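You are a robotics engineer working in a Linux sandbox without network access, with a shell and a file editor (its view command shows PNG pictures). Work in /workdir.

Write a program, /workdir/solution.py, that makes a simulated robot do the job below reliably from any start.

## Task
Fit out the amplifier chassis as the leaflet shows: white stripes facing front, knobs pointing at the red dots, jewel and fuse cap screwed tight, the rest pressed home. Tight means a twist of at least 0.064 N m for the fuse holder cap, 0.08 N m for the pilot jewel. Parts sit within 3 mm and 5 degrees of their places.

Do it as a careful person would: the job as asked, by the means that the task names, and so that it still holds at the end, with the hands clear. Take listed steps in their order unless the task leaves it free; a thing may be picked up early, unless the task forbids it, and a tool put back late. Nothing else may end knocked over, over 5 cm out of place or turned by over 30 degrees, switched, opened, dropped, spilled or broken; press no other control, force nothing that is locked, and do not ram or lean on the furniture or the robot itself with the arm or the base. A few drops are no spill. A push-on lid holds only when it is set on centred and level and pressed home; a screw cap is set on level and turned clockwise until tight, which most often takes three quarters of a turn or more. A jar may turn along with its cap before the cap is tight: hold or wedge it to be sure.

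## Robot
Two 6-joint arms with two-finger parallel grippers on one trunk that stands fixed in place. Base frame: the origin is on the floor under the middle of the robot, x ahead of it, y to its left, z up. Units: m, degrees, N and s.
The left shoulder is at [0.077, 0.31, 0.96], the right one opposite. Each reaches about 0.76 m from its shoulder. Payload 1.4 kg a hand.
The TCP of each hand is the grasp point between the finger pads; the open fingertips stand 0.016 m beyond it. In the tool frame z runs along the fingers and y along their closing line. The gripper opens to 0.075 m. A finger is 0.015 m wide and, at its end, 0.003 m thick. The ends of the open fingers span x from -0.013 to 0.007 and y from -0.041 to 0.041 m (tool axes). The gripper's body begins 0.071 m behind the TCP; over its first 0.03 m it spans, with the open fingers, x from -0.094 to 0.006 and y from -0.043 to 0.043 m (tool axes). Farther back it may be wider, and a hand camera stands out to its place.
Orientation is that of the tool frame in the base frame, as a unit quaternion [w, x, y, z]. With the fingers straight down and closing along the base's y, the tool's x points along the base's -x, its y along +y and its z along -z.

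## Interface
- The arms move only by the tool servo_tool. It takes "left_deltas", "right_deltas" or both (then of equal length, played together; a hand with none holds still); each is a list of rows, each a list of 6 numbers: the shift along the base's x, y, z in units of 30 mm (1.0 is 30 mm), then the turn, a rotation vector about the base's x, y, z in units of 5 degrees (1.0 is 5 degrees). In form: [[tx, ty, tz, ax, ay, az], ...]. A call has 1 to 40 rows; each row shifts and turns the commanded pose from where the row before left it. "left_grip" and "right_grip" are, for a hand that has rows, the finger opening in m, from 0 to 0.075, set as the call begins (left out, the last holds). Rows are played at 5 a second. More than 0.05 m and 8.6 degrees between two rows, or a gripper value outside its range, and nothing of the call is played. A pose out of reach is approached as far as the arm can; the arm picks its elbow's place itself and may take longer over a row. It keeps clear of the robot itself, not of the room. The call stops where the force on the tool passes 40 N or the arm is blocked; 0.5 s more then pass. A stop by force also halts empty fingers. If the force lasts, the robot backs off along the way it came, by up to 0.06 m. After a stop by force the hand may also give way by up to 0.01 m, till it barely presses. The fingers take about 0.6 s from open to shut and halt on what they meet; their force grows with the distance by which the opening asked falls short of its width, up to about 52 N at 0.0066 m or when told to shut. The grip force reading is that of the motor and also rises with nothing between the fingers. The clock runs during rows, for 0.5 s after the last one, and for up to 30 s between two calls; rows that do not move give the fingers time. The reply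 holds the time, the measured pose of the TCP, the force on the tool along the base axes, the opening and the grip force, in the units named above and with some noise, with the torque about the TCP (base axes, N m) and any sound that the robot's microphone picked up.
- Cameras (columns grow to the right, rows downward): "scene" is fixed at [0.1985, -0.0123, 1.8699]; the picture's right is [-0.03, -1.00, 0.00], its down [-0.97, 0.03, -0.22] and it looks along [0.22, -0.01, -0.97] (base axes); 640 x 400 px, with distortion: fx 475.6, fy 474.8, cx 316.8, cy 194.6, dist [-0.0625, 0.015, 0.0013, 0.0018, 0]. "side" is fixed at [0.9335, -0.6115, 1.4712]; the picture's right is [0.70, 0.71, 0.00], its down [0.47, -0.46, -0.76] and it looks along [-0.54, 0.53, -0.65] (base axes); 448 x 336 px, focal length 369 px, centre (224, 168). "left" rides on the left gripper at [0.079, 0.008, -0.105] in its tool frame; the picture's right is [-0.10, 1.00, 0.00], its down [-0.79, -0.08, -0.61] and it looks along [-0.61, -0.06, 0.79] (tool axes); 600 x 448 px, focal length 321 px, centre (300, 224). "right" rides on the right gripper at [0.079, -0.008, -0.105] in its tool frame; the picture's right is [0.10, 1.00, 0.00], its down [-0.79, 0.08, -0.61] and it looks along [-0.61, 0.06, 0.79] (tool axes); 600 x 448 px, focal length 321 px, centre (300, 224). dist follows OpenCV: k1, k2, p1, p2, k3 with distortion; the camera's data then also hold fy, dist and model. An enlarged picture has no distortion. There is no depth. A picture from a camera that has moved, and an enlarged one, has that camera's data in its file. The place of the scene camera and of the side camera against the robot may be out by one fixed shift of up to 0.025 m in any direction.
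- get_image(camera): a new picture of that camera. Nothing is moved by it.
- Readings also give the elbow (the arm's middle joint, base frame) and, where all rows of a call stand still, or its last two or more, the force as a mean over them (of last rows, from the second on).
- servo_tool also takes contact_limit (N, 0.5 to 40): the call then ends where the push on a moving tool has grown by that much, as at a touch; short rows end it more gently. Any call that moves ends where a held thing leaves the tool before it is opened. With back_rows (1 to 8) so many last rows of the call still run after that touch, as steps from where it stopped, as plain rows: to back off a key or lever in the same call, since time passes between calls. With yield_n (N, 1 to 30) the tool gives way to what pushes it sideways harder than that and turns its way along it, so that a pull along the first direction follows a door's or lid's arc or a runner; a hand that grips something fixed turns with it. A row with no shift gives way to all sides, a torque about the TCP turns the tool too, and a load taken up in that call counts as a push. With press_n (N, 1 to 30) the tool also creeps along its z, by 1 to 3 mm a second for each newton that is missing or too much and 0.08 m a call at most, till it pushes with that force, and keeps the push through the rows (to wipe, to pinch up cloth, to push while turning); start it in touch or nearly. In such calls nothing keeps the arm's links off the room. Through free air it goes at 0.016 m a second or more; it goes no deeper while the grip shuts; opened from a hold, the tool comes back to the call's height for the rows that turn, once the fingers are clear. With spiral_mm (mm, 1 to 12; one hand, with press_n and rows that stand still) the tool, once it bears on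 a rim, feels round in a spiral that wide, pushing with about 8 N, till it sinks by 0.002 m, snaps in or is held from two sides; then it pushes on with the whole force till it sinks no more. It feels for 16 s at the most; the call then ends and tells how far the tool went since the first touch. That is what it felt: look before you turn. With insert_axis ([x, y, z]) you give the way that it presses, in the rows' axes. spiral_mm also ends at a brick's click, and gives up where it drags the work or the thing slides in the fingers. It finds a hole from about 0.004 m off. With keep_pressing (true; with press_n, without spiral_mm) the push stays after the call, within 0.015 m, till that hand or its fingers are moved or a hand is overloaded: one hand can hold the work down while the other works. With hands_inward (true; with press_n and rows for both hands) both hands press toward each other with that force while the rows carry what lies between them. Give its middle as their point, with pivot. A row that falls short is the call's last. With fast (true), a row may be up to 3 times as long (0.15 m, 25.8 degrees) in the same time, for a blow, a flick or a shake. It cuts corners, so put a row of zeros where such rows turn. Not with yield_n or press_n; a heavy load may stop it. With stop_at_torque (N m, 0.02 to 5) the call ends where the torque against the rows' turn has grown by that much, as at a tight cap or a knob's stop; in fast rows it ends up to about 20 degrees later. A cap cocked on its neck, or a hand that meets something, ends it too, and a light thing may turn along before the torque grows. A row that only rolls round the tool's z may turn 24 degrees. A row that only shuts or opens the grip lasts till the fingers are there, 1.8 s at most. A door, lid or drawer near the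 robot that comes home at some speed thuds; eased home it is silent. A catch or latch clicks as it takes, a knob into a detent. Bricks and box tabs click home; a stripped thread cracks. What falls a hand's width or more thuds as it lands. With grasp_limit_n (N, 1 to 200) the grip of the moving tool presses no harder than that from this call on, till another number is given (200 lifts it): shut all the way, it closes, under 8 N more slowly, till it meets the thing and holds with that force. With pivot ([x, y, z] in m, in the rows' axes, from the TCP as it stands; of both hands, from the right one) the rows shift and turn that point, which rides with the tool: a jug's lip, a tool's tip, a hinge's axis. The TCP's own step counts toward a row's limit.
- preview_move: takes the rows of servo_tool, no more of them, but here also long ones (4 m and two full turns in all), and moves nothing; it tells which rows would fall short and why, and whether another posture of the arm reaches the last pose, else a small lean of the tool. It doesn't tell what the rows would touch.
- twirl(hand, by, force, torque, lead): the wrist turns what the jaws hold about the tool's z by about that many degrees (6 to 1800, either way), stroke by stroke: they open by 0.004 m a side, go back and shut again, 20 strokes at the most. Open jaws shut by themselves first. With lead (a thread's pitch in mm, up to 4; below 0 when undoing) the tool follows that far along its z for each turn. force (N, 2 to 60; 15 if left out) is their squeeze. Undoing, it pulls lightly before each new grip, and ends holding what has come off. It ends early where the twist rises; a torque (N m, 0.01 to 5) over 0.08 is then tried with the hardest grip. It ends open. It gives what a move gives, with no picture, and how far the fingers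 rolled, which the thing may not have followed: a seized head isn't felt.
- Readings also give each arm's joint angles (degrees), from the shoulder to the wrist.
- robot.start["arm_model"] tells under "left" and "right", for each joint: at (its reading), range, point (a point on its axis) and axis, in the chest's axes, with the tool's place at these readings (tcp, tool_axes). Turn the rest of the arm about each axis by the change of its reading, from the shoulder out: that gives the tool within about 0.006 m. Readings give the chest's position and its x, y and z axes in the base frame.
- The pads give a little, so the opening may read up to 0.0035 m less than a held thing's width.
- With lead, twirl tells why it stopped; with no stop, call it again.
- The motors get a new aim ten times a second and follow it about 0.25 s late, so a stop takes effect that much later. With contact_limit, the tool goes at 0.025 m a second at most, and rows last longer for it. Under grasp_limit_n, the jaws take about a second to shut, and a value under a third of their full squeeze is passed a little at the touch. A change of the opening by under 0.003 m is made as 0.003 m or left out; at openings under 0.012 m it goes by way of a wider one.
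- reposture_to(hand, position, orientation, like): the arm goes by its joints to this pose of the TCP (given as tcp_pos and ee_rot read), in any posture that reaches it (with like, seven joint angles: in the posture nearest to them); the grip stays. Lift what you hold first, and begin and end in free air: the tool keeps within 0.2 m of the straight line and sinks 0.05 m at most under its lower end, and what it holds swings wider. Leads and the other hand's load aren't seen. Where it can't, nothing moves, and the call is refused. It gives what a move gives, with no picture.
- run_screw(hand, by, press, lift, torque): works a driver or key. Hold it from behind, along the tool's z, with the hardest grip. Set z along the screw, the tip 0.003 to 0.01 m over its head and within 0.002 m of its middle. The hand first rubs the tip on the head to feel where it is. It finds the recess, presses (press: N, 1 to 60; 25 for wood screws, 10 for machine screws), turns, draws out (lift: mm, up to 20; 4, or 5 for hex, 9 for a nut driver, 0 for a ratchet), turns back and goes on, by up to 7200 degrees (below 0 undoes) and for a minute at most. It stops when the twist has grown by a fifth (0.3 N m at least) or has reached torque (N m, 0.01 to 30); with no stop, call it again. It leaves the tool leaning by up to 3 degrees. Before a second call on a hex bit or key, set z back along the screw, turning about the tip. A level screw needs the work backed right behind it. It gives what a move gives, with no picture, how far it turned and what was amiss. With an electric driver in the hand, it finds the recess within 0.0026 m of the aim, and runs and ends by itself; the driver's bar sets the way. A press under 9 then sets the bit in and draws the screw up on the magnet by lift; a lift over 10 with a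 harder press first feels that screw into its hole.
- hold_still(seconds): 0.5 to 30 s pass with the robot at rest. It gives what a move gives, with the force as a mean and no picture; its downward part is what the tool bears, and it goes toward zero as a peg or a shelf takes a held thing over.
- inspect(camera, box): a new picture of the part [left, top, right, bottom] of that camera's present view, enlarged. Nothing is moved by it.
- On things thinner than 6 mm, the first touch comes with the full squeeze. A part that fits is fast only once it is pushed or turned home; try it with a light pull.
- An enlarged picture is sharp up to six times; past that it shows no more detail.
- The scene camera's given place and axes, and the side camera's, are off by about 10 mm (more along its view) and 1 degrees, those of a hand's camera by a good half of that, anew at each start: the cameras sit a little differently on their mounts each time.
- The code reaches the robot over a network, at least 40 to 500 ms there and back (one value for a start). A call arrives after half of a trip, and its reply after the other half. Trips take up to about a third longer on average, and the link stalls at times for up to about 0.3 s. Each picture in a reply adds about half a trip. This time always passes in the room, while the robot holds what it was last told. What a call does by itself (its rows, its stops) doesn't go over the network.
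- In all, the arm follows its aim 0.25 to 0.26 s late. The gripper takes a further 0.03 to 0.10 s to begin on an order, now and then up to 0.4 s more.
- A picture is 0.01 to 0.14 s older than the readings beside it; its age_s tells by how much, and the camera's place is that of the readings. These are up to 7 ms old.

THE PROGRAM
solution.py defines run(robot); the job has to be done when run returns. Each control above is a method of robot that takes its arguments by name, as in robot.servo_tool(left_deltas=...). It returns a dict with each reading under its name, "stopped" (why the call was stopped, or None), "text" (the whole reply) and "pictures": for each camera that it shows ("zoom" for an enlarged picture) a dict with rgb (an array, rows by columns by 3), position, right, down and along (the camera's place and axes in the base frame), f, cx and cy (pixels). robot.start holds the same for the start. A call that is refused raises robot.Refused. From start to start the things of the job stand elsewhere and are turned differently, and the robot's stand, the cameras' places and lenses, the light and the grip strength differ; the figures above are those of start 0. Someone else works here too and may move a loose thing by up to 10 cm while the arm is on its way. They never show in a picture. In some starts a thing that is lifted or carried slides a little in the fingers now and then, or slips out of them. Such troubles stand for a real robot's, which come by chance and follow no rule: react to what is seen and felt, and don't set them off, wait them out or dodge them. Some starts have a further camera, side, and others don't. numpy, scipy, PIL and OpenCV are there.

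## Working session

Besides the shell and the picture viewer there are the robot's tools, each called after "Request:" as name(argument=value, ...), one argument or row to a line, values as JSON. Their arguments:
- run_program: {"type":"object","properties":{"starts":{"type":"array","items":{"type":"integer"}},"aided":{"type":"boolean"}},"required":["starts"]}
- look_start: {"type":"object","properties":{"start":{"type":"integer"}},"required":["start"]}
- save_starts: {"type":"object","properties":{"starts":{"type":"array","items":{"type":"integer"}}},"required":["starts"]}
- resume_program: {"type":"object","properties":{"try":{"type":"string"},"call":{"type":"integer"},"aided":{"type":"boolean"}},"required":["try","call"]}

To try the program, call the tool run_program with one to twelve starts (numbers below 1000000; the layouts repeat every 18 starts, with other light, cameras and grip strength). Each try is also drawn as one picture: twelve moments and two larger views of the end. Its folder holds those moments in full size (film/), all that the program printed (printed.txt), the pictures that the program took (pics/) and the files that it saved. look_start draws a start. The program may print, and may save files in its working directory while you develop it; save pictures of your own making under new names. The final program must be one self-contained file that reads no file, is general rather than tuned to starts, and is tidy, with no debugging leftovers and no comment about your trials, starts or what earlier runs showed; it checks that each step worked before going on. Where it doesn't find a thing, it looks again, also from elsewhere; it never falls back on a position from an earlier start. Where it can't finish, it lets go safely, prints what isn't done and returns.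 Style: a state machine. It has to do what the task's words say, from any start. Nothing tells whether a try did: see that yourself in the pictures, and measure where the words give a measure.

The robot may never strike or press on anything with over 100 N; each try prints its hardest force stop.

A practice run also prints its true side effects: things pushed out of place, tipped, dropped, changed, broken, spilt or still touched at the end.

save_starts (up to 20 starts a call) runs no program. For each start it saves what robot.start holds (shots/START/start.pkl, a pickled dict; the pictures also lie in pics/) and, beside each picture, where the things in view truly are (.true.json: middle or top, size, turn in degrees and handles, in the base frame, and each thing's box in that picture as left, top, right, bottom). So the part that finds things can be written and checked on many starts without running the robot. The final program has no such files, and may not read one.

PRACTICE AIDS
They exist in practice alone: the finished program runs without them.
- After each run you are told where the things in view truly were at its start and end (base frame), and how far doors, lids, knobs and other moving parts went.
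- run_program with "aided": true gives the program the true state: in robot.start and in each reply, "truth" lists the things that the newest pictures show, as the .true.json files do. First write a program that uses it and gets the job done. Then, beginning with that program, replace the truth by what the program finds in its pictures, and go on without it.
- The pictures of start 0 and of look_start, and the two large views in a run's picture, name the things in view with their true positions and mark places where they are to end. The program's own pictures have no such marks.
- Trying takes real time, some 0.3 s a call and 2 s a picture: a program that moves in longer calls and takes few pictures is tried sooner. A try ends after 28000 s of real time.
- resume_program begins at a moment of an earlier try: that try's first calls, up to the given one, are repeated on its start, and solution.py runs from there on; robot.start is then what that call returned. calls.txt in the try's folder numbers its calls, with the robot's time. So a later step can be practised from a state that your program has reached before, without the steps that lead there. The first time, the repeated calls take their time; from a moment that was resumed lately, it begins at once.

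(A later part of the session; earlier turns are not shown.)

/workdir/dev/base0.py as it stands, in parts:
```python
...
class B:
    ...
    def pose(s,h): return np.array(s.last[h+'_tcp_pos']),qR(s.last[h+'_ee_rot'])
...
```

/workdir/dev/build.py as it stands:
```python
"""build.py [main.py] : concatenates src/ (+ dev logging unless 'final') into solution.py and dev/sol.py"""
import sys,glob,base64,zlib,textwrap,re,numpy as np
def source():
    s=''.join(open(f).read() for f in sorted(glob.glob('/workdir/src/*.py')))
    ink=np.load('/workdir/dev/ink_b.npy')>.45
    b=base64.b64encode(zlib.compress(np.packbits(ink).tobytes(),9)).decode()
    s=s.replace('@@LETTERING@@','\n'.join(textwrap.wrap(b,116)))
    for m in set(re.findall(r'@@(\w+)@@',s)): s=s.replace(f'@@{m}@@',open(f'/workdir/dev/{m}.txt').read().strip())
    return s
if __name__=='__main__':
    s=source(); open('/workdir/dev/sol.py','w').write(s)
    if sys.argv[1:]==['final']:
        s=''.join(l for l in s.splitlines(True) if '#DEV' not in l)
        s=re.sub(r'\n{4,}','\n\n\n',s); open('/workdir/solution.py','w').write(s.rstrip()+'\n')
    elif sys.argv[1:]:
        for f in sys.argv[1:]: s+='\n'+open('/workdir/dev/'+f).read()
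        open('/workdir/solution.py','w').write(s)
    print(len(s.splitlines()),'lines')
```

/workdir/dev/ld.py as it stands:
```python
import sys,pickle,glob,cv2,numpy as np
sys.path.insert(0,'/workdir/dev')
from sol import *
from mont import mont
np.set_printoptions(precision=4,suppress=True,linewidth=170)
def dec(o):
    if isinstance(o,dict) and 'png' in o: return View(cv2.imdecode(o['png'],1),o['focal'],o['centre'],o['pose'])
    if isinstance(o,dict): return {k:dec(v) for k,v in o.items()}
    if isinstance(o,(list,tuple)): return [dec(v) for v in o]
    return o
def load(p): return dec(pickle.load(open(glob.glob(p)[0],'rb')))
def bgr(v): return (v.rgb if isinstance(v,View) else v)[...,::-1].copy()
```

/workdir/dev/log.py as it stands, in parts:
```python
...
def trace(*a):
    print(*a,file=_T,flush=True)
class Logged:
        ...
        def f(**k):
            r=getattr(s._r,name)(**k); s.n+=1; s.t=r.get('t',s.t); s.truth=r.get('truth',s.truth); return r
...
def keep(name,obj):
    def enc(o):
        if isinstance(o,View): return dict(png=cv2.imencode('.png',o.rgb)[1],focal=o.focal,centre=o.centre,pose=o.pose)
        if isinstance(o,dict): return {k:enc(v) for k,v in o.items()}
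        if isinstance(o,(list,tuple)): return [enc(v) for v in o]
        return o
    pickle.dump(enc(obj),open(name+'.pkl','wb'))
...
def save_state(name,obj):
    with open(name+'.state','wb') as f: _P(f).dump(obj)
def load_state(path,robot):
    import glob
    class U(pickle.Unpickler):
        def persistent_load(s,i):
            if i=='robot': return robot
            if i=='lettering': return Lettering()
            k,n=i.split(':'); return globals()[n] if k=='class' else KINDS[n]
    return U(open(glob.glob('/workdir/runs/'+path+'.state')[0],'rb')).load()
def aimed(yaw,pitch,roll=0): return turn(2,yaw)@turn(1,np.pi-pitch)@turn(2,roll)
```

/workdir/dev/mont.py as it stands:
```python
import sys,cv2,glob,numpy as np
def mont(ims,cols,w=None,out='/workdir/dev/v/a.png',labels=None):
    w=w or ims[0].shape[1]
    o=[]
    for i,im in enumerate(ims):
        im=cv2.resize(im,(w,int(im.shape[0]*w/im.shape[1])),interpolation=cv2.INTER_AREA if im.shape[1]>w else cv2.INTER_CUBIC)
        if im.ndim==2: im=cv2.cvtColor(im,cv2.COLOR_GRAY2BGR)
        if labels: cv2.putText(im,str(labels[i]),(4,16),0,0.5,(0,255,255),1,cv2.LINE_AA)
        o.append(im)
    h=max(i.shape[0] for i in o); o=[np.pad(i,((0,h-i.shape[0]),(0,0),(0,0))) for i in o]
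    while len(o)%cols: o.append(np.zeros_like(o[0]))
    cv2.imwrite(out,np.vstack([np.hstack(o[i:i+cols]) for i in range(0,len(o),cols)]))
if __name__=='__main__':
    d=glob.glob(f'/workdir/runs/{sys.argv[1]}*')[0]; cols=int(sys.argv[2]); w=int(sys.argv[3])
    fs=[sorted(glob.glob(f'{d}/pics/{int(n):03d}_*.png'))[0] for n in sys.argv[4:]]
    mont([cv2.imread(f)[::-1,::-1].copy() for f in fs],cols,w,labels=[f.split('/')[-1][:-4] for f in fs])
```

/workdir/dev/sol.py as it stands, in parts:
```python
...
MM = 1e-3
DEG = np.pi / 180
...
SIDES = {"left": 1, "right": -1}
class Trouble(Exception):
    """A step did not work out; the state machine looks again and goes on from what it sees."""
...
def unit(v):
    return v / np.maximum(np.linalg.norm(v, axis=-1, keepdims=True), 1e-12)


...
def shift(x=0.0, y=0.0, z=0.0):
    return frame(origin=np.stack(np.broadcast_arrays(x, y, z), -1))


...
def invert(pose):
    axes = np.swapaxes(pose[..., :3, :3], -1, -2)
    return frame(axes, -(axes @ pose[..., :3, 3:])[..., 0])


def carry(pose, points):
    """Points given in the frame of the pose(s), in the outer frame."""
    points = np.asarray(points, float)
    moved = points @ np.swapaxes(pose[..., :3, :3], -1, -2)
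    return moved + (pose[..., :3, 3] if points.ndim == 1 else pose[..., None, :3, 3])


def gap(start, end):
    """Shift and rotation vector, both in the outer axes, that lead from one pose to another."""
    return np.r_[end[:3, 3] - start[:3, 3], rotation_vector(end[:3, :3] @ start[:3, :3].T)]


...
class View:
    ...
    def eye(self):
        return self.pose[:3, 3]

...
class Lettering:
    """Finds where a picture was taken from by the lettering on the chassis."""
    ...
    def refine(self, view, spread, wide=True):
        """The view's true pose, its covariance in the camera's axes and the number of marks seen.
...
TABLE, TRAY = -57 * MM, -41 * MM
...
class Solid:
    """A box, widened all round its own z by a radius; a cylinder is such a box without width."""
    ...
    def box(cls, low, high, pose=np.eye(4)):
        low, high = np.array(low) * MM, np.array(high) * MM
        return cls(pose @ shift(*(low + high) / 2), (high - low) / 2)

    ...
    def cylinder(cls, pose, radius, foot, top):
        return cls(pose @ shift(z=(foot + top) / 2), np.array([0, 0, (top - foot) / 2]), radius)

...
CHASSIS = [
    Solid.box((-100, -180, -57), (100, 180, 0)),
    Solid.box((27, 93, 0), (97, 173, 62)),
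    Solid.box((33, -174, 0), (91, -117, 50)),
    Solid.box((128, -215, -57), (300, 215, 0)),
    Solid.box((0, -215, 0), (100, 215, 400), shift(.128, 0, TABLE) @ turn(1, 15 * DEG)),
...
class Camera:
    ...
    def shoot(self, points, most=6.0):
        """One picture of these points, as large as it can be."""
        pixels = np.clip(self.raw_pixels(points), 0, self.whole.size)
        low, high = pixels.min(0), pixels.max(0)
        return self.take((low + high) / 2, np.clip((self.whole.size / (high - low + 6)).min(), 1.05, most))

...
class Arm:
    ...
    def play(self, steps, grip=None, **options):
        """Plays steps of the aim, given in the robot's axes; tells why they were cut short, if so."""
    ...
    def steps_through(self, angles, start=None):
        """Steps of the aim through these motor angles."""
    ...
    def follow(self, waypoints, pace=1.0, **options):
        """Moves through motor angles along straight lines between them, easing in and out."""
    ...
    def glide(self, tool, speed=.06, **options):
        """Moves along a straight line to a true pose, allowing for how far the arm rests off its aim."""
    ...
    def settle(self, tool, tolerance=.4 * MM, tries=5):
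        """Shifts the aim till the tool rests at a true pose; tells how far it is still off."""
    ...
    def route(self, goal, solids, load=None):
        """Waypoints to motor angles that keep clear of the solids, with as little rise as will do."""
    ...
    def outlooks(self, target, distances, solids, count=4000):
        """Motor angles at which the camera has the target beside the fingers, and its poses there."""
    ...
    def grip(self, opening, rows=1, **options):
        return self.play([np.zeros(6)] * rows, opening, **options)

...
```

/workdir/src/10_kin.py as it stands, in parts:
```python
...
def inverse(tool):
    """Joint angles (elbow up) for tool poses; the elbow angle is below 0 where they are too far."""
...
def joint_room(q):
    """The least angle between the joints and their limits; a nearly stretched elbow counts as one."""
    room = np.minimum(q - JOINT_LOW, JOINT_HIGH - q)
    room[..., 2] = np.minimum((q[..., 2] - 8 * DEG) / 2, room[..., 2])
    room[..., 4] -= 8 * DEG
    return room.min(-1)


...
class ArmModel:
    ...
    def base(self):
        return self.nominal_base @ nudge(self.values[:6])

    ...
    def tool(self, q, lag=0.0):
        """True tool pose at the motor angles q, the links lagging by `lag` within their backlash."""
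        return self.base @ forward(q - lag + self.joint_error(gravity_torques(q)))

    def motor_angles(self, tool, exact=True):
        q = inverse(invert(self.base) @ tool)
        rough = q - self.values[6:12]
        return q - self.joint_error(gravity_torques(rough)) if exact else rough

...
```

```bash
cd /workdir && cat runs/007_start0/trace.txt && python3 -c "
from dev.ld import *
s=load('runs/007_start0/survey.pkl')
print(s['left'],s['right'],s['base'])
mont([bgr(c['view'])[::-1,::-1].copy() for c in s['close']],4,450,labels=[c['name'] for c in s['close']])
"
```

```text
left cands 938 first [-21.0706  47.9513  32.4785  65.5714  -7.3348 -22.777 ] 0.2644231912727755 57.09751159896479
0 t 17.0 [-27.  41.  35.  76.   0.  -2.] 59 [-4.43  1.85 -1.43 -0.13 -0.08  0.12]
1 t 19.0 [-29.  29.  60.  57.   4. -35.] 56 [-1.24  1.19  1.65 -0.03 -0.17  0.04]
2 t 21.4 [-39.  23.  87.  22.  22.   1.] 51 [-0.64  0.55 -1.45 -0.4   0.03  0.07]
3 t 25.0 [-38.  14. 122. -18.  20. -79.] 45 [ 0.78 -1.02  0.42 -0.03 -0.02 -0.16]
4 t 29.9 [-20.  -3. 137. -23. -10.  64.] 41 [-0.65 -0.31 -1.03 -0.13  0.21  0.03]
5 t 32.5 [-56.  32. 119. -37.  54.  80.] 51 [ 0.08  0.13  0.36  0.04 -0.08 -0.04]
6 t 34.9 [-55.  59.  48.  55.  56.  80.] 48 [-0.38 -0.41  0.36 -0.01 -0.11 -0.09]
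7 t 39.1 [ -4.  33.  76.  36. -42.  75.] 45 [-0.39 -0.07  0.34  0.09 -0.01 -0.01]
[-17.69  -3.15  -8.57   0.04  -0.51   0.11   0.03   0.07  -0.24  -1.39   0.13  -2.09  -2.51   3.22   3.72   0.06   0.13   0.13   0.     0.04   0.02   0.31   0.28  -0.
   0.     0.    -0.     0.04   0.09   0.13]
no outlook rectifier tube
no outlook power tube
no outlook preamp tube
no outlook preamp tube
settle 0 [ 0.3567 -1.0064 -2.2816] [-0.1121  0.0809  0.0697]
settle 1 [ 0.0362 -0.0966  1.0298] [-0.0605  0.07   -0.0297]
settle 2 [-0.0611  0.0045  0.7298] [-0.0603  0.0698 -0.0296]
settle 3 [ 0.1445 -0.0764  0.9294] [-0.0602  0.07   -0.0296]
settle 4 [0.9351 0.9805 1.1503] [ 0.2875 -0.5198  0.0936]
settle 5 [-0.5113 -0.4096 -0.2743] [-0.1596  0.1907 -0.0027]
settle 6 [-0.0878 -0.5383  0.2394] [-0.2134 -0.0479 -0.0342]
step (0.002, 0, 0)
settle 0 [ 1.9122 -0.5383  0.2394] [-0.2134 -0.0479 -0.0342]
settle 1 [-0.147   1.1043 -2.076 ] [0.1232 0.1399 0.0677]
settle 2 [-0.0992  0.9903 -0.7808] [0.2021 0.228  0.0802]
settle 3 [0.4705 0.4039 0.653 ] [-0.1399 -0.1829  0.1267]
settle 4 [ 0.084  -0.7138  0.8452] [ 0.0003 -0.2478 -0.1878]
step (0, 0.002, 0)
settle 0 [0.084  1.2862 0.8452] [ 0.0003 -0.2478 -0.1878]
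settle 1 [0.3151 0.8359 1.0301] [-0.0043  0.0072 -0.2455]
settle 2 [ 0.1278 -1.3354  1.2495] [-0.174  -0.3205  0.0635]
settle 3 [-0.4542 -0.0603 -1.1896] [0.1496 0.13   0.0532]
settle 4 [ 0.2752  0.0542 -0.4877] [0.2363 0.1112 0.218 ]
step (0, 0, -0.002)
settle 0 [ 0.2752  0.0542 -2.4877] [0.2363 0.1112 0.218 ]
settle 1 [-0.4534 -1.7303 -2.1981] [-0.1563  0.4149 -0.5044]
settle 2 [0.1506 0.2174 1.2384] [-0.1     0.0333 -0.1121]
settle 3 [0.7457 1.8549 0.9452] [ 0.2728 -0.2203  0.5422]
settle 4 [-0.0086 -0.6236  0.6563] [-0.3056 -0.2914 -0.2479]
step (0, -0.001, 0)
settle 0 [-0.0086 -1.6236  0.6563] [-0.3056 -0.2914 -0.2479]
settle 1 [-1.569  -0.3986 -0.784 ] [ 0.1846  0.2375 -0.2887]
settle 2 [-0.1212 -0.5437  0.1348] [-0.0292  0.0609  0.1246]
settle 3 [ 0.0513 -0.3658  0.3326] [0.0439 0.0509 0.1546]
settle 4 [ 0.5942 -0.1885  0.6363] [ 0.0498 -0.0609  0.1603]
step (0, 0, -0.02)
settle 0 [  0.5942  -0.1885 -19.3637] [ 0.0498 -0.0609  0.1603]
settle 1 [-0.7993  0.553  -3.1188] [ 0.1229 -0.0182 -0.2068]
settle 2 [-0.0965  0.1847 -0.1094] [-0.1632  0.1897 -0.0129]
settle 3 [ 0.5914 -0.3466  0.7002] [-0.1404 -0.0594 -0.1512]
settle 4 [0.2097 0.8588 0.9027] [ 0.0742 -0.1125  0.1101]
right cands 683 first [ 40.817   49.7136  33.4858  57.7543  -7.0981 -21.764 ] 0.26170426822156606 50.33532252580946
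0 t 81.7 [ 46.  43.  34.  69. -20. -34.] 53 [-0.29 -1.45 -0.05  0.22 -0.09 -0.03]
1 t 84.0 [ 53.  39.  48.  49. -31.   8.] 41 [-2.76  0.85 -3.73 -0.53 -0.14  0.33]
2 t 86.4 [ 43.  28.  81.  14. -20.  35.] 56 [ 0.03  1.91 -0.37 -0.14  0.   -0.02]
3 t 90.4 [ 57.  34.  96. -13. -43. -63.] 37 [ 0.06  0.64 -0.07  0.09 -0.    0.01]
4 t 92.5 [ 22.   1. 125. -15.  22. -75.] 45 [ 0.22 -0.36  0.22  0.06  0.13 -0.08]
5 t 98.1 [  8.  23. 114. -22.  43.  73.] 47 [ 0.37  0.03 -0.45 -0.12  0.02 -0.07]
6 t 100.3 [ 2. 56. 47. 57. 59. 65.] 54 [-0.15 -0.2  -0.46 -0.09  0.01 -0.  ]
7 t 105.5 [ 13.  34.  66.  38.  42. -56.] 43 [ 0.17 -0.03  0.01 -0.    0.01 -0.03]
[ -1.33 -12.26 -10.73  -0.16  -0.97  -0.4   -0.09  -0.16   0.49   1.7    3.44   2.56  -3.94  -1.46   0.26  -0.3   -0.12   0.41  -0.     0.06   0.02   0.35   0.61   0.
  -0.    -0.     0.     0.04   0.1    0.17]
end 111 126.3
[[ 1.      0.001  -0.0089 -0.5838]
 [-0.0011  1.     -0.0007 -0.0478]
 [ 0.0089  0.0007  1.     -0.7989]
 [ 0.      0.      0.      1.    ]] [[ 0.9998  0.0099 -0.017  -0.5582]
 [-0.0099  0.9999  0.003  -0.0599]
 [ 0.017  -0.0028  0.9999 -0.8021]
 [ 0.      0.      0.      1.    ]] [[ 1.      0.0029  0.     -0.5752]
 [-0.0029  1.      0.     -0.0452]
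 [ 0.      0.      1.     -0.7896]
 [ 0.      0.      0.      1.    ]]
```

View /workdir/dev/v/a.png

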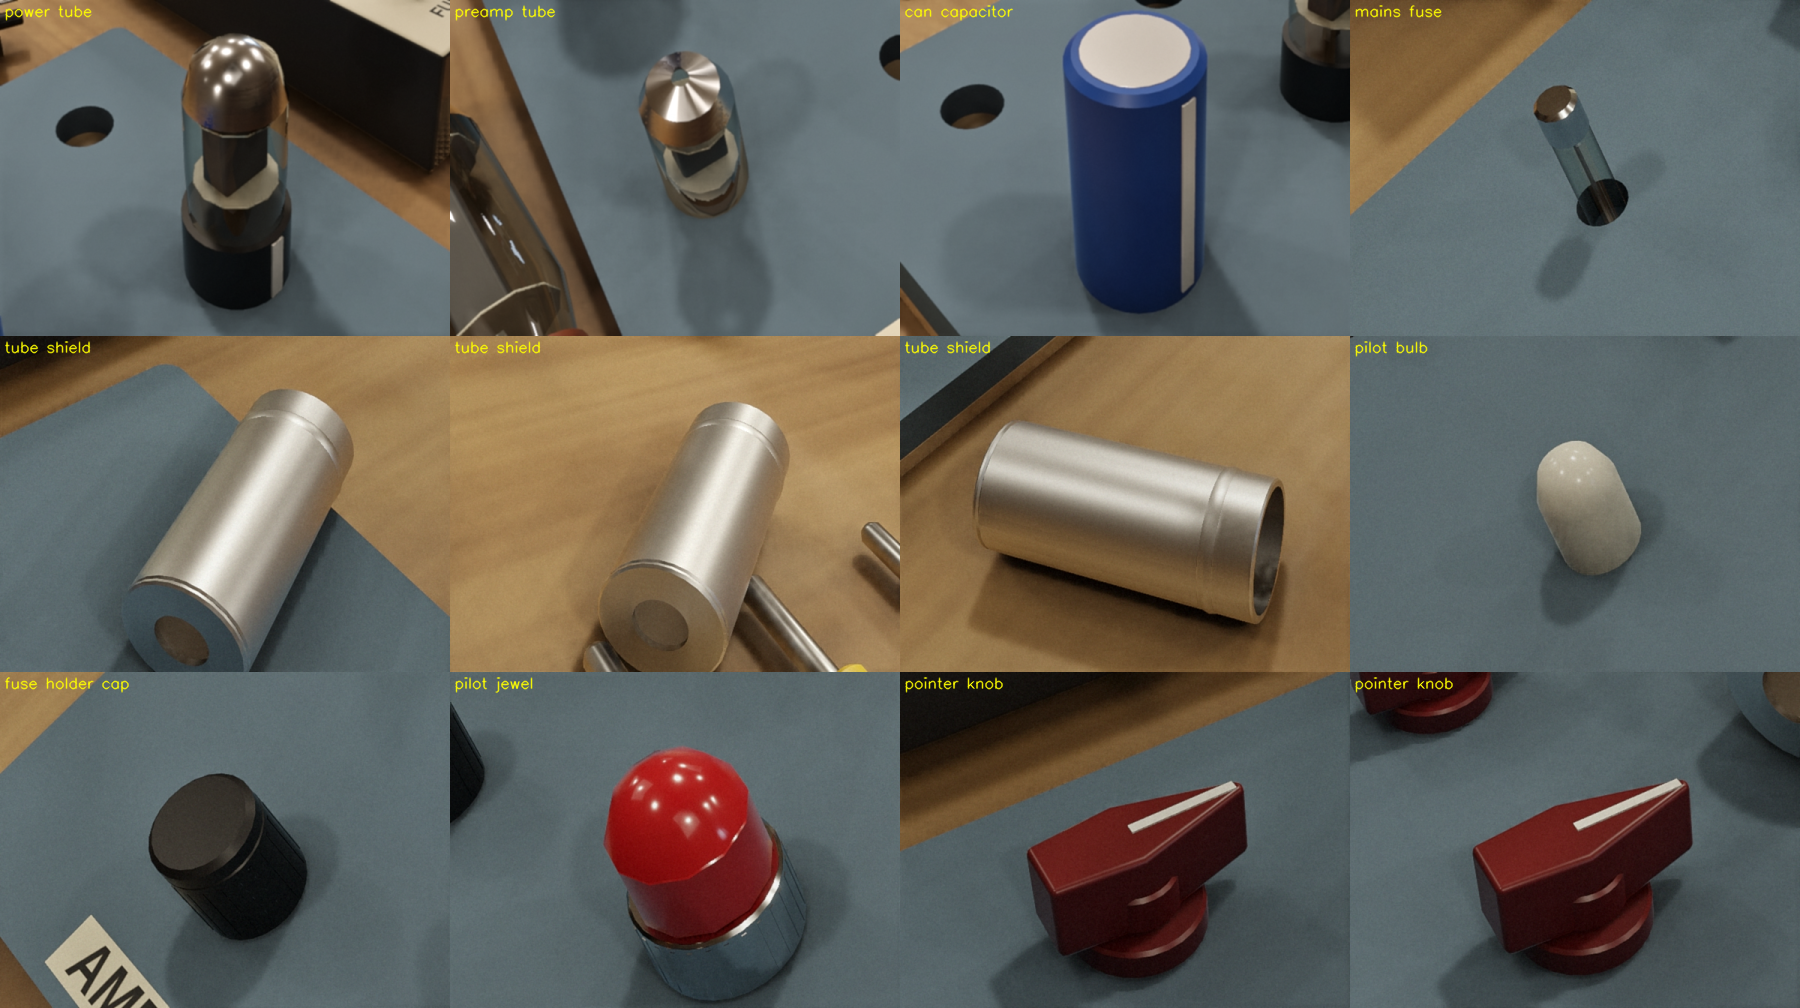

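```bash
cd /workdir && cat > dev/x_base.py <<'E'
def park(a): return np.radians([85*SIDES[a.side],-5,75,60,0,0])
def go(a,q,solids,**k):
    if q.shape==(4,4): q=a.model.motor_angles(q)
    assert joint_room(q)>0,(q/DEG)
    r=a.route(q,solids,**k)
    if r is None: raise Trouble('no route')
    return a.follow(r)
SHOTS=[]
def snap(cam,p,r,name=''):
    v=cam.shoot(np.array(p)+r*np.r_[np.eye(3),-np.eye(3)]); SHOTS.append(dict(name=name,view=v,tool=cam.arm.tool if hasattr(cam,'arm') else None)); keep('shots',SHOTS); return v
def say(a,name):
    r=a.reply; txt=[l for l in r['text'].splitlines() if not any(l.startswith(k) for k in('left_','right_','chest','t:'))]
    trace(f'{name} #{a.robot.n} t={r["t"]:.1f} w={a.width*1e3:.1f} gf={r[a.side+"_gripper_force"]} F={a.force} M={r[a.side+"_wrist_torque"]} p={(a.tool[:3,3]*1e3).round(1)} aim-read={(gap(a.reading,a.aim)*[1e3,1e3,1e3,57.3,57.3,57.3]).round(1)}',' | '.join(txt)[:400])
def observe(a,p,solids,az,el=30*DEG,d=(.25,.4)):
    q,eyes=a.outlooks(np.array(p),d,solids,12000); u=np.array([np.cos(az)*np.cos(el),np.sin(az)*np.cos(el),np.sin(el)])
    go(a,q[np.argmax(unit(eyes-p)@u)],solids)
def radial(a,p): d=np.array(p)[:2]-a.model.base[:2,3]; return np.arctan2(d[1],d[0])
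def truth(robot,name):
    for t in robot.truth or []:
        if name in t['name']: trace('   truth',t)
LOOSE=[Solid.box((-235,212,-57),(40,397,-41)),Solid.box((-235,-398,-57),(40,-213,-41))]
E
cat > dev/x1.py <<'E'
def run(robot):
    robot=Logged(robot); S=load_state('007_start0/cal',robot); robot.n=S['n']; A,B=S['arms']; L=Lettering()
    solids=CHASSIS+LOOSE+[Solid.cylinder(shift(-.082,.35,TRAY),.018,0,.07),Solid.cylinder(shift(-.172,.365,TRAY),.011,0,.052)]
    tube=[Solid.cylinder(shift(-.082,.26,TRAY),.016,0,.08)]
    th=50*DEG; s=.052
    sock=np.array([.06,-.012,.0125]); az=radial(A,sock)
    observe(B,sock+(0,0,.02),solids+tube,-100*DEG)
    T=shift(-.082,.26,TRAY-.010+s)@aimed(az,th)
    A.grip(.05); go(A,T@shift(z=-.06),solids+tube); A.glide(T); A.settle(T,.7*MM,2); say(A,'at')
    snap(A.camera,T[:3,3],.06,'open')
    A.grip(0,3); say(A,'shut'); G=invert(A.tool)@shift(-.082,.26,TRAY-.010)
    A.glide(shift(z=.04)@A.tool); say(A,'lifted'); snap(A.camera,A.tool[:3,3],.06,'held')
    H=shift(*sock+(0,0,.008))@invert(G); load=np.c_[carry(G,[(0,0,z) for z in(.016,.03,.05,.07)]),[.016]*4]
    go(A,shift(z=.02)@H,solids,load=load); A.glide(H); A.settle(H,.7*MM,3); say(A,'hover')
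    snap(A.camera,A.tool[:3,3]-(0,0,.02),.06,'hover'); v=snap(B.camera,sock+(0,0,.03),.06,'obs'); f=L.refine(v,(.004,.015),False); trace('obs',f and (f[2],gap(v.pose,f[0])))
    S['G']=G; S['n']=robot.n; save_state('hover',S)
    A.play([np.zeros(6)]*2,press_n=15,spiral_mm=5,insert_axis=[0,0,-1]); say(A,'spiral')
    snap(B.camera,sock+(0,0,.03),.06,'obs2'); truth(robot,'power')
    A.play([np.zeros(6)]*8,press_n=30,insert_axis=[0,0,-1]); say(A,'press')
    snap(B.camera,sock+(0,0,.03),.06,'obs3'); truth(robot,'power')
    A.grip(.05,3); say(A,'open'); A.glide(A.tool@shift(z=-.06)); say(A,'back')
    snap(B.camera,sock+(0,0,.03),.06,'obs4'); truth(robot,'power')
    S['n']=robot.n; save_state('end',S)
E
cat > dev/sh.py <<'E'
from ld import *
s=load(f'/workdir/runs/{sys.argv[1]}*/shots.pkl'); cols=int(sys.argv[2]); w=int(sys.argv[3])
if sys.argv[4:]: s=[s[int(i)] for i in sys.argv[4:]]
def up(v):
    im=bgr(v); r,d=v.pose[2,0],v.pose[2,1]
    k=(0 if d<0 else 2) if abs(d)>abs(r) else (1 if r>0 else 3)
    return np.rot90(im,k).copy()
mont([up(c['view']) for c in s],cols,w,labels=[c['name'] for c in s])
E
python3 dev/build.py log.py x_base.py x1.py
```

```text
863 lines
```

Request:
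resume_program(
  try="007_start0",
  call=111,
  aided=true,
)

```text
start 0: the program ran to its end; ended at 177 s after 24 calls; force stops 0; side effects: ta chassis is still touched; ta power1 is still touched; picture: runs/008_start0/film.png
truly, at the start (base frame, m): mains fuse middle [0.463, -0.195, 0.761], turned -90.0 degrees; rectifier tube middle [0.415, 0.473, 0.758], turned -171.0 degrees; power tube middle [0.681, 0.33, 0.755], turned -14.0 degrees; power tube middle [0.503, 0.31, 0.791], turned -90.0 degrees; preamp tube middle [0.413, 0.415, 0.779], turned -90.0 degrees; preamp tube middle [0.339, 0.452, 0.75], turned 62.0 degrees; preamp tube middle [0.636, 0.457, 0.75], turned 100.0 degrees; tube shield middle [0.597, -0.23, 0.77], turned -65.0 degrees; tube shield middle [0.695, -0.286, 0.754], turned 127.0 degrees; tube shield middle [0.472, -0.409, 0.754], turned 22.0 degrees; can capacitor middle [0.503, 0.4, 0.786], turned -90.0 degrees; pilot bulb middle [0.463, -0.275, 0.76], turned -90.0 degrees; fuse holder cap middle [0.388, -0.233, 0.766], turned 76.0 degrees; pilot jewel middle [0.403, -0.3, 0.772], turned -90.0 degrees; pointer knob middle [0.525, -0.195, 0.765], turned -90.0 degrees; pointer knob middle [0.525, -0.255, 0.765], turned -90.0 degrees
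truly, at the end (base frame, m): rectifier tube middle [0.415, 0.473, 0.758], turned -171.0 degrees; power tube middle [0.681, 0.33, 0.755], turned -14.0 degrees; power tube middle [0.645, 0.042, 0.846], turned -90.0 degrees; preamp tube middle [0.413, 0.415, 0.779], turned -90.0 degrees; preamp tube middle [0.339, 0.452, 0.75], turned 62.0 degrees; preamp tube middle [0.636, 0.457, 0.75], turned 100.0 degrees; tube shield middle [0.597, -0.23, 0.77], turned -65.0 degrees; tube shield middle [0.695, -0.286, 0.754], turned 127.0 degrees; tube shield middle [0.472, -0.409, 0.754], turned 22.0 degrees; can capacitor middle [0.503, 0.4, 0.786], turned -90.0 degrees; pilot bulb middle [0.463, -0.275, 0.76], turned -90.0 degrees; fuse holder cap middle [0.388, -0.233, 0.766], turned 76.0 degrees; pilot jewel middle [0.403, -0.3, 0.772], turned -90.0 degrees; pointer knob middle [0.525, -0.195, 0.765], turned -90.0 degrees; pointer knob middle [0.525, -0.255, 0.765], turned -90.0 degrees; pointer knob middle [0.525, -0.315, 0.765], turned -90.0 degrees
```

```bash
cd /workdir && grep -v "681" runs/008_start0/trace.txt; cd dev; python3 sh.py 008 4 450
```

```text
settle 0 [2.3869 1.3609 2.8831] [-0.0582 -0.0521  0.6352]
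settle 1 [-2.0768  0.2729  0.07  ] [-0.0654  0.1645  0.2698]
settle 2 [-1.0927  0.3736  0.5659] [ 0.1897 -0.0881 -0.1741]
at #117 t=142.1 w=50.0 gf=0.0 F=[ 0.8  0.6 -1.4] M=[-0.01, -0.09, -0.05] p=[-80.9 259.6   0.4] aim-read=[-0.9  0.5  0.6 -0.2  0.2  0.2] left joints allow a turn about the tool's z of: [90.0, -140.0]
shut #119 t=143.6 w=27.7 gf=51.8 F=[ 0.5 -0.1  0. ] M=[0.01, 0.01, 0.01] p=[-81.2 259.5   0.2] aim-read=[-0.6 -0.5  0.8 -0.1  0.1  0. ] left joints allow a turn about the tool's z of: [90.0, -140.0]
lifted #120 t=145.0 w=27.7 gf=52.0 F=[-2.2  0.2 -0.1] M=[0.0, 0.01, -0.05] p=[-86.2 259.   35.5] aim-read=[ 4.4  0.9  5.4  0.  -0.6  0. ] left joints allow a turn about the tool's z of: [90.0, -140.0]
settle 0 [-1.1186 -0.1985 -0.6123] [-0.2584  0.1939 -0.1713]
settle 1 [-0.3769  0.5801  0.5875] [-0.0279 -0.0048  0.0035]
settle 2 [-0.4114  0.6019  0.3879] [-0.0235 -0.0067 -0.0005]
settle 3 [-0.3731  0.5878 -0.313 ] [-0.0236 -0.0067 -0.0005]
hover #126 t=151.7 w=27.7 gf=51.9 F=[ 1.4 -0.2 -0.4] M=[0.01, -0.03, 0.01] p=[ 61.2 -13.1  72. ] aim-read=[ 1.2 -0.2  1.6 -0.5 -0.3  0. ] left joints allow a turn about the tool's z of: [110.0, -120.0]
obs (4, array([ 0.0003, -0.0009, -0.0002,  0.0011, -0.0007, -0.0015]))
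spiral #129 t=171.0 w=27.7 gf=52.0 F=[-11.5   1.5  10.9] M=[0.09, 0.34, 0.04] p=[63.3 -5.6 50.8] aim-read=[0. 0. 0. 0. 0. 0.] left joints allow a turn about the tool's z of: [110.0, -120.0] | the left tool went since the first touch: [0.0012, 0.0032, -0.0001]
   truth {'name': 'power tube', 'centre': [0.647, 0.04, 0.845], 'size': [0.032, 0.032, 0.089], 'yaw': -96.0, 'tilt': 4, 'foot_top_z': [0.799, 0.89]}
press #131 t=173.3 w=27.1 gf=48.9 F=[-21.5   5.9  22.3] M=[0.16, 0.36, 0.17] p=[ 73.5 -11.4  49.3] aim-read=[0. 0. 0. 0. 0. 0.] left joints allow a turn about the tool's z of: [110.0, -120.0]
   truth {'name': 'power tube', 'centre': [0.654, 0.036, 0.846], 'size': [0.032, 0.032, 0.089], 'yaw': -102.0, 'tilt': 15, 'foot_top_z': [0.799, 0.894]}
open #133 t=174.8 w=50.3 gf=1.5 F=[ 0.4 -3.5 10.6] M=[0.56, 1.31, 0.17] p=[88.2 -8.8 29.2] aim-read=[-15.   -2.7  20.1  -0.4   3.   -1.7] left joints allow a turn about the tool's z of: [110.0, -120.0]
back #134 t=176.6 w=50.2 gf=0.3 F=[ 14.6 -12.5  -2.1] M=[-0.8, -1.19, 0.32] p=[70.9  6.  70.2] aim-read=[-46.7   9.5   4.5   2.8  14.4  -2.2] left joints allow a turn about the tool's z of: [110.0, -120.0]
   truth {'name': 'power tube', 'centre': [0.645, 0.042, 0.846], 'size': [0.032, 0.032, 0.089], 'yaw': -90.0, 'tilt': 7, 'foot_top_z': [0.8, 0.893]}
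```

View /workdir/dev/v/a.png

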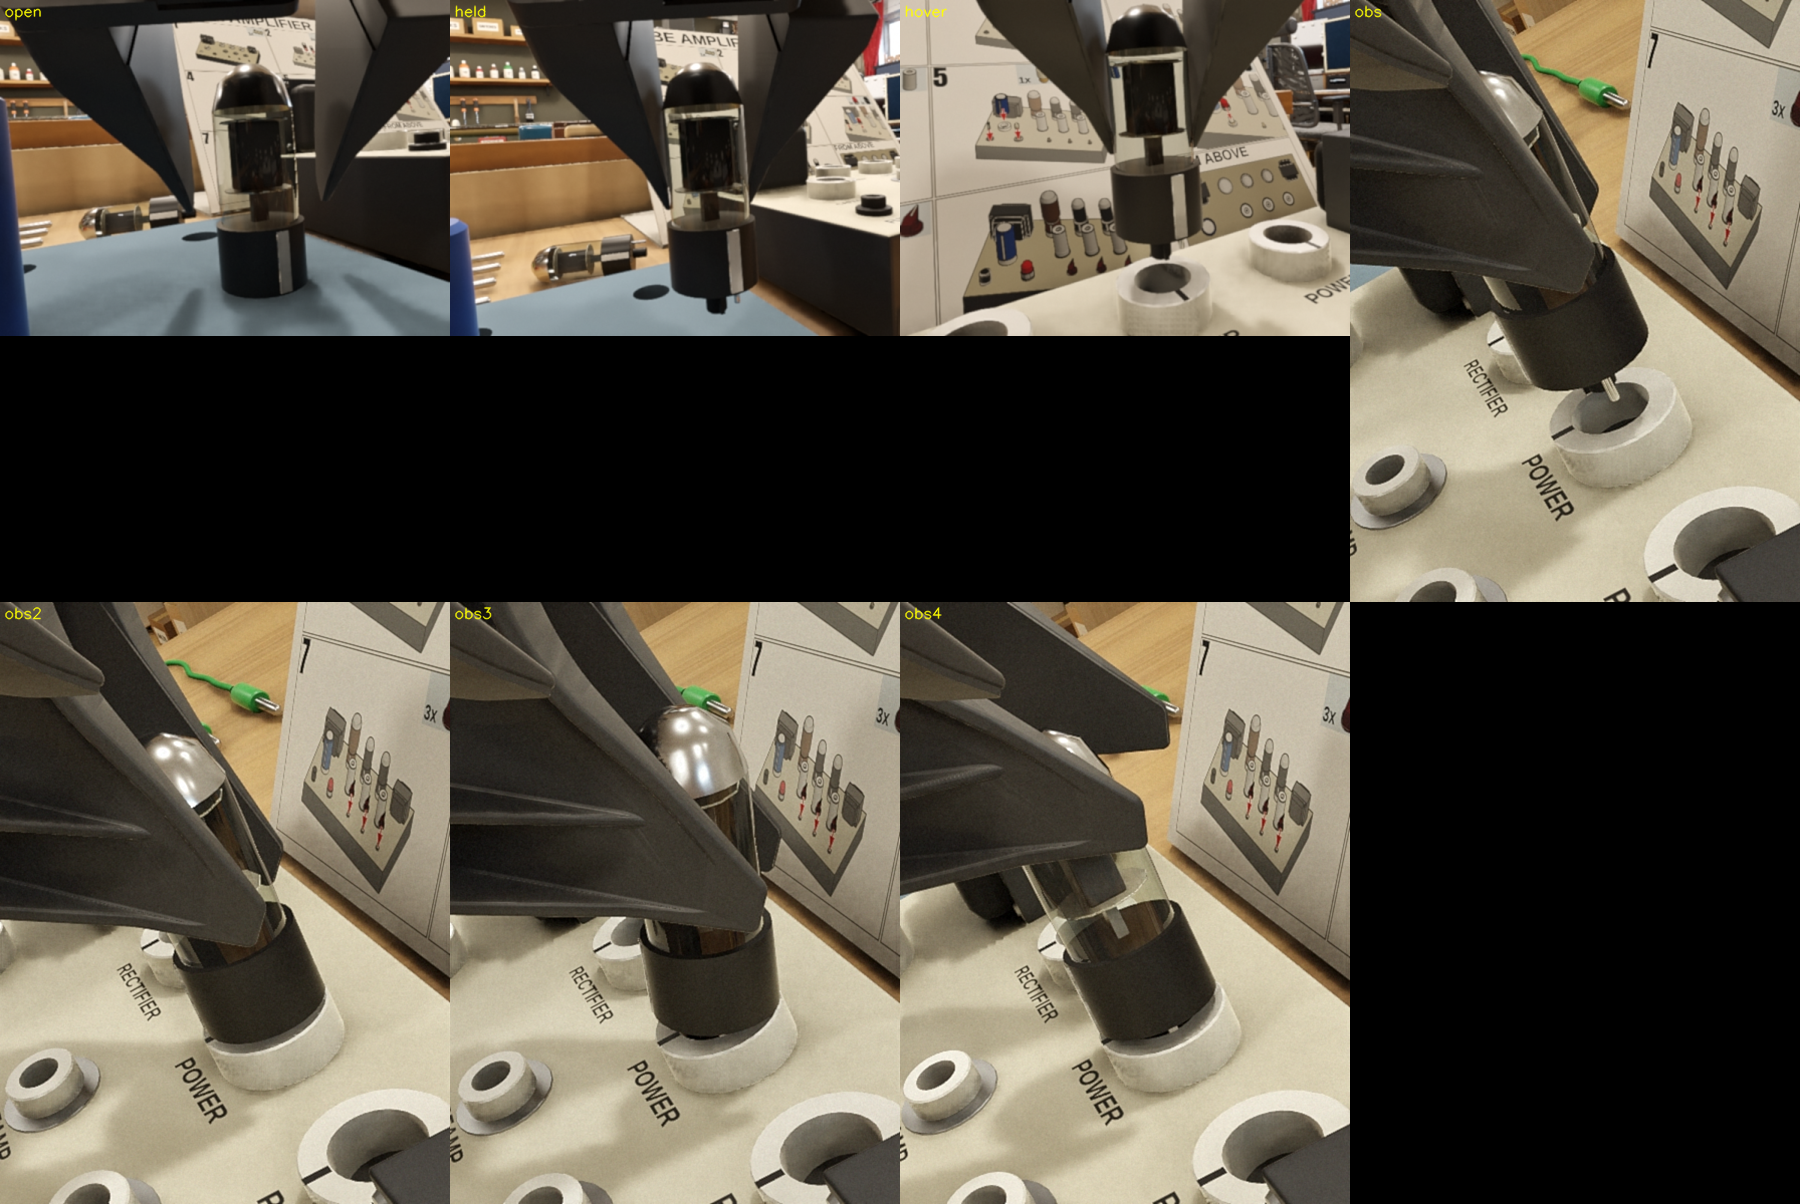

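```bash
cd /workdir && cat > dev/x2.py <<'E'
def run(robot):
    robot=Logged(robot); S=load_state('007_start0/cal',robot); robot.n=S['n']; A,B=S['arms']; L=Lettering()
    solids=CHASSIS+LOOSE+[Solid.box((-300,230,-57),(150,600,45))]; D=[]
    def rec(tag):
        r=A.reply; D.append(dict(tag=tag,aim=inverse(invert(A.origin)@A.aim),q=A.q,J=r['left_joint angles'],F=np.r_[r['left_ft_force'],r['left_wrist_torque']],t=r['t'],stop=r['stopped'])); keep('D',D)
    def to(q,n=1): A.play(A.steps_through([q])+[np.zeros(6)]*(n-1))
    T=shift(-.16,.05,-.02)@aimed(-.5,45*DEG); A.grip(0); go(A,T,solids); rec('arr'); q0=D[-1]['aim']
    for i in range(3): A.grip(None,2); rec('wait')
    for v in np.r_[np.arange(.1,1.01,.1),np.arange(.9,-1.01,-.1)]: to(q0+v*DEG*np.array([1,1,1,2,2,2])); rec('sweep')
    for v in (1,-1,2,-2,.5,0): to(q0+v*DEG*np.array([1,1,1,2,2,2])); rec('jump'); A.grip(None,2); rec('wait')
    A.glide(shift(z=-.015)@T); A.settle(shift(z=-.015)@T,1e-3,2); rec('low')
    for i in range(16): A.play([np.array([0,0,-.001 if i<10 else -.004,0,0,0])]+[np.zeros(6)]*2); rec('down'); say(A,'down')
    for d in ((1,0,0,0,0,0),(-1,0,0,0,0,0),(0,1,0,0,0,0),(0,-2,0,0,0,0),(0,1,0,0,0,0)):
        A.play([np.array(d)*.004]+[np.zeros(6)]*2); rec('side')
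    A.play([np.array([0,0,.01,0,0,0])]*5); say(A,'up'); rec('up')
    A.play([np.array([0,0,-.003,0,0,0])]*20,contact_limit=5); say(A,'contact'); trace(A.reply['stopped'])
    A.play([np.array([0,0,.01,0,0,0])]*2+[np.zeros(6)]*3); say(A,'up')
E
python3 dev/build.py log.py x_base.py x2.py
```

```text
857 lines
```

Request:
resume_program(
  try="007_start0",
  call=111,
)

```text
start 0: the program ran to its end; ended at 205 s after 74 calls; force stops 1, the hardest at 41 N; side effects: none; picture: runs/009_start0/film.png
truly, at the start (base frame, m): mains fuse middle [0.463, -0.195, 0.761], turned -90.0 degrees; rectifier tube middle [0.415, 0.473, 0.758], turned -171.0 degrees; power tube middle [0.681, 0.33, 0.755], turned -14.0 degrees; power tube middle [0.503, 0.31, 0.791], turned -90.0 degrees; preamp tube middle [0.413, 0.415, 0.779], turned -90.0 degrees; preamp tube middle [0.339, 0.452, 0.75], turned 62.0 degrees; preamp tube middle [0.636, 0.457, 0.75], turned 100.0 degrees; tube shield middle [0.597, -0.23, 0.77], turned -65.0 degrees; tube shield middle [0.695, -0.286, 0.754], turned 127.0 degrees; tube shield middle [0.472, -0.409, 0.754], turned 22.0 degrees; can capacitor middle [0.503, 0.4, 0.786], turned -90.0 degrees; pilot bulb middle [0.463, -0.275, 0.76], turned -90.0 degrees; fuse holder cap middle [0.388, -0.233, 0.766], turned 76.0 degrees; pilot jewel middle [0.403, -0.3, 0.772], turned -90.0 degrees; pointer knob middle [0.525, -0.195, 0.765], turned -90.0 degrees; pointer knob middle [0.525, -0.255, 0.765], turned -90.0 degrees
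truly, at the end (base frame, m): rectifier tube middle [0.415, 0.473, 0.758], turned -171.0 degrees; power tube middle [0.681, 0.33, 0.755], turned -14.0 degrees; power tube middle [0.503, 0.31, 0.791], turned -90.0 degrees; preamp tube middle [0.413, 0.415, 0.779], turned -90.0 degrees; preamp tube middle [0.339, 0.452, 0.75], turned 62.0 degrees; preamp tube middle [0.636, 0.457, 0.75], turned 100.0 degrees; tube shield middle [0.597, -0.23, 0.77], turned -65.0 degrees; tube shield middle [0.695, -0.286, 0.754], turned 127.0 degrees; tube shield middle [0.472, -0.409, 0.754], turned 22.0 degrees; can capacitor middle [0.503, 0.4, 0.786], turned -90.0 degrees; pilot bulb middle [0.463, -0.275, 0.76], turned -90.0 degrees; fuse holder cap middle [0.388, -0.233, 0.766], turned 76.0 degrees; pilot jewel middle [0.403, -0.3, 0.772], turned -90.0 degrees; pointer knob middle [0.525, -0.195, 0.765], turned -90.0 degrees; pointer knob middle [0.525, -0.255, 0.765], turned -90.0 degrees; pointer knob middle [0.525, -0.315, 0.765], turned -90.0 degrees
```

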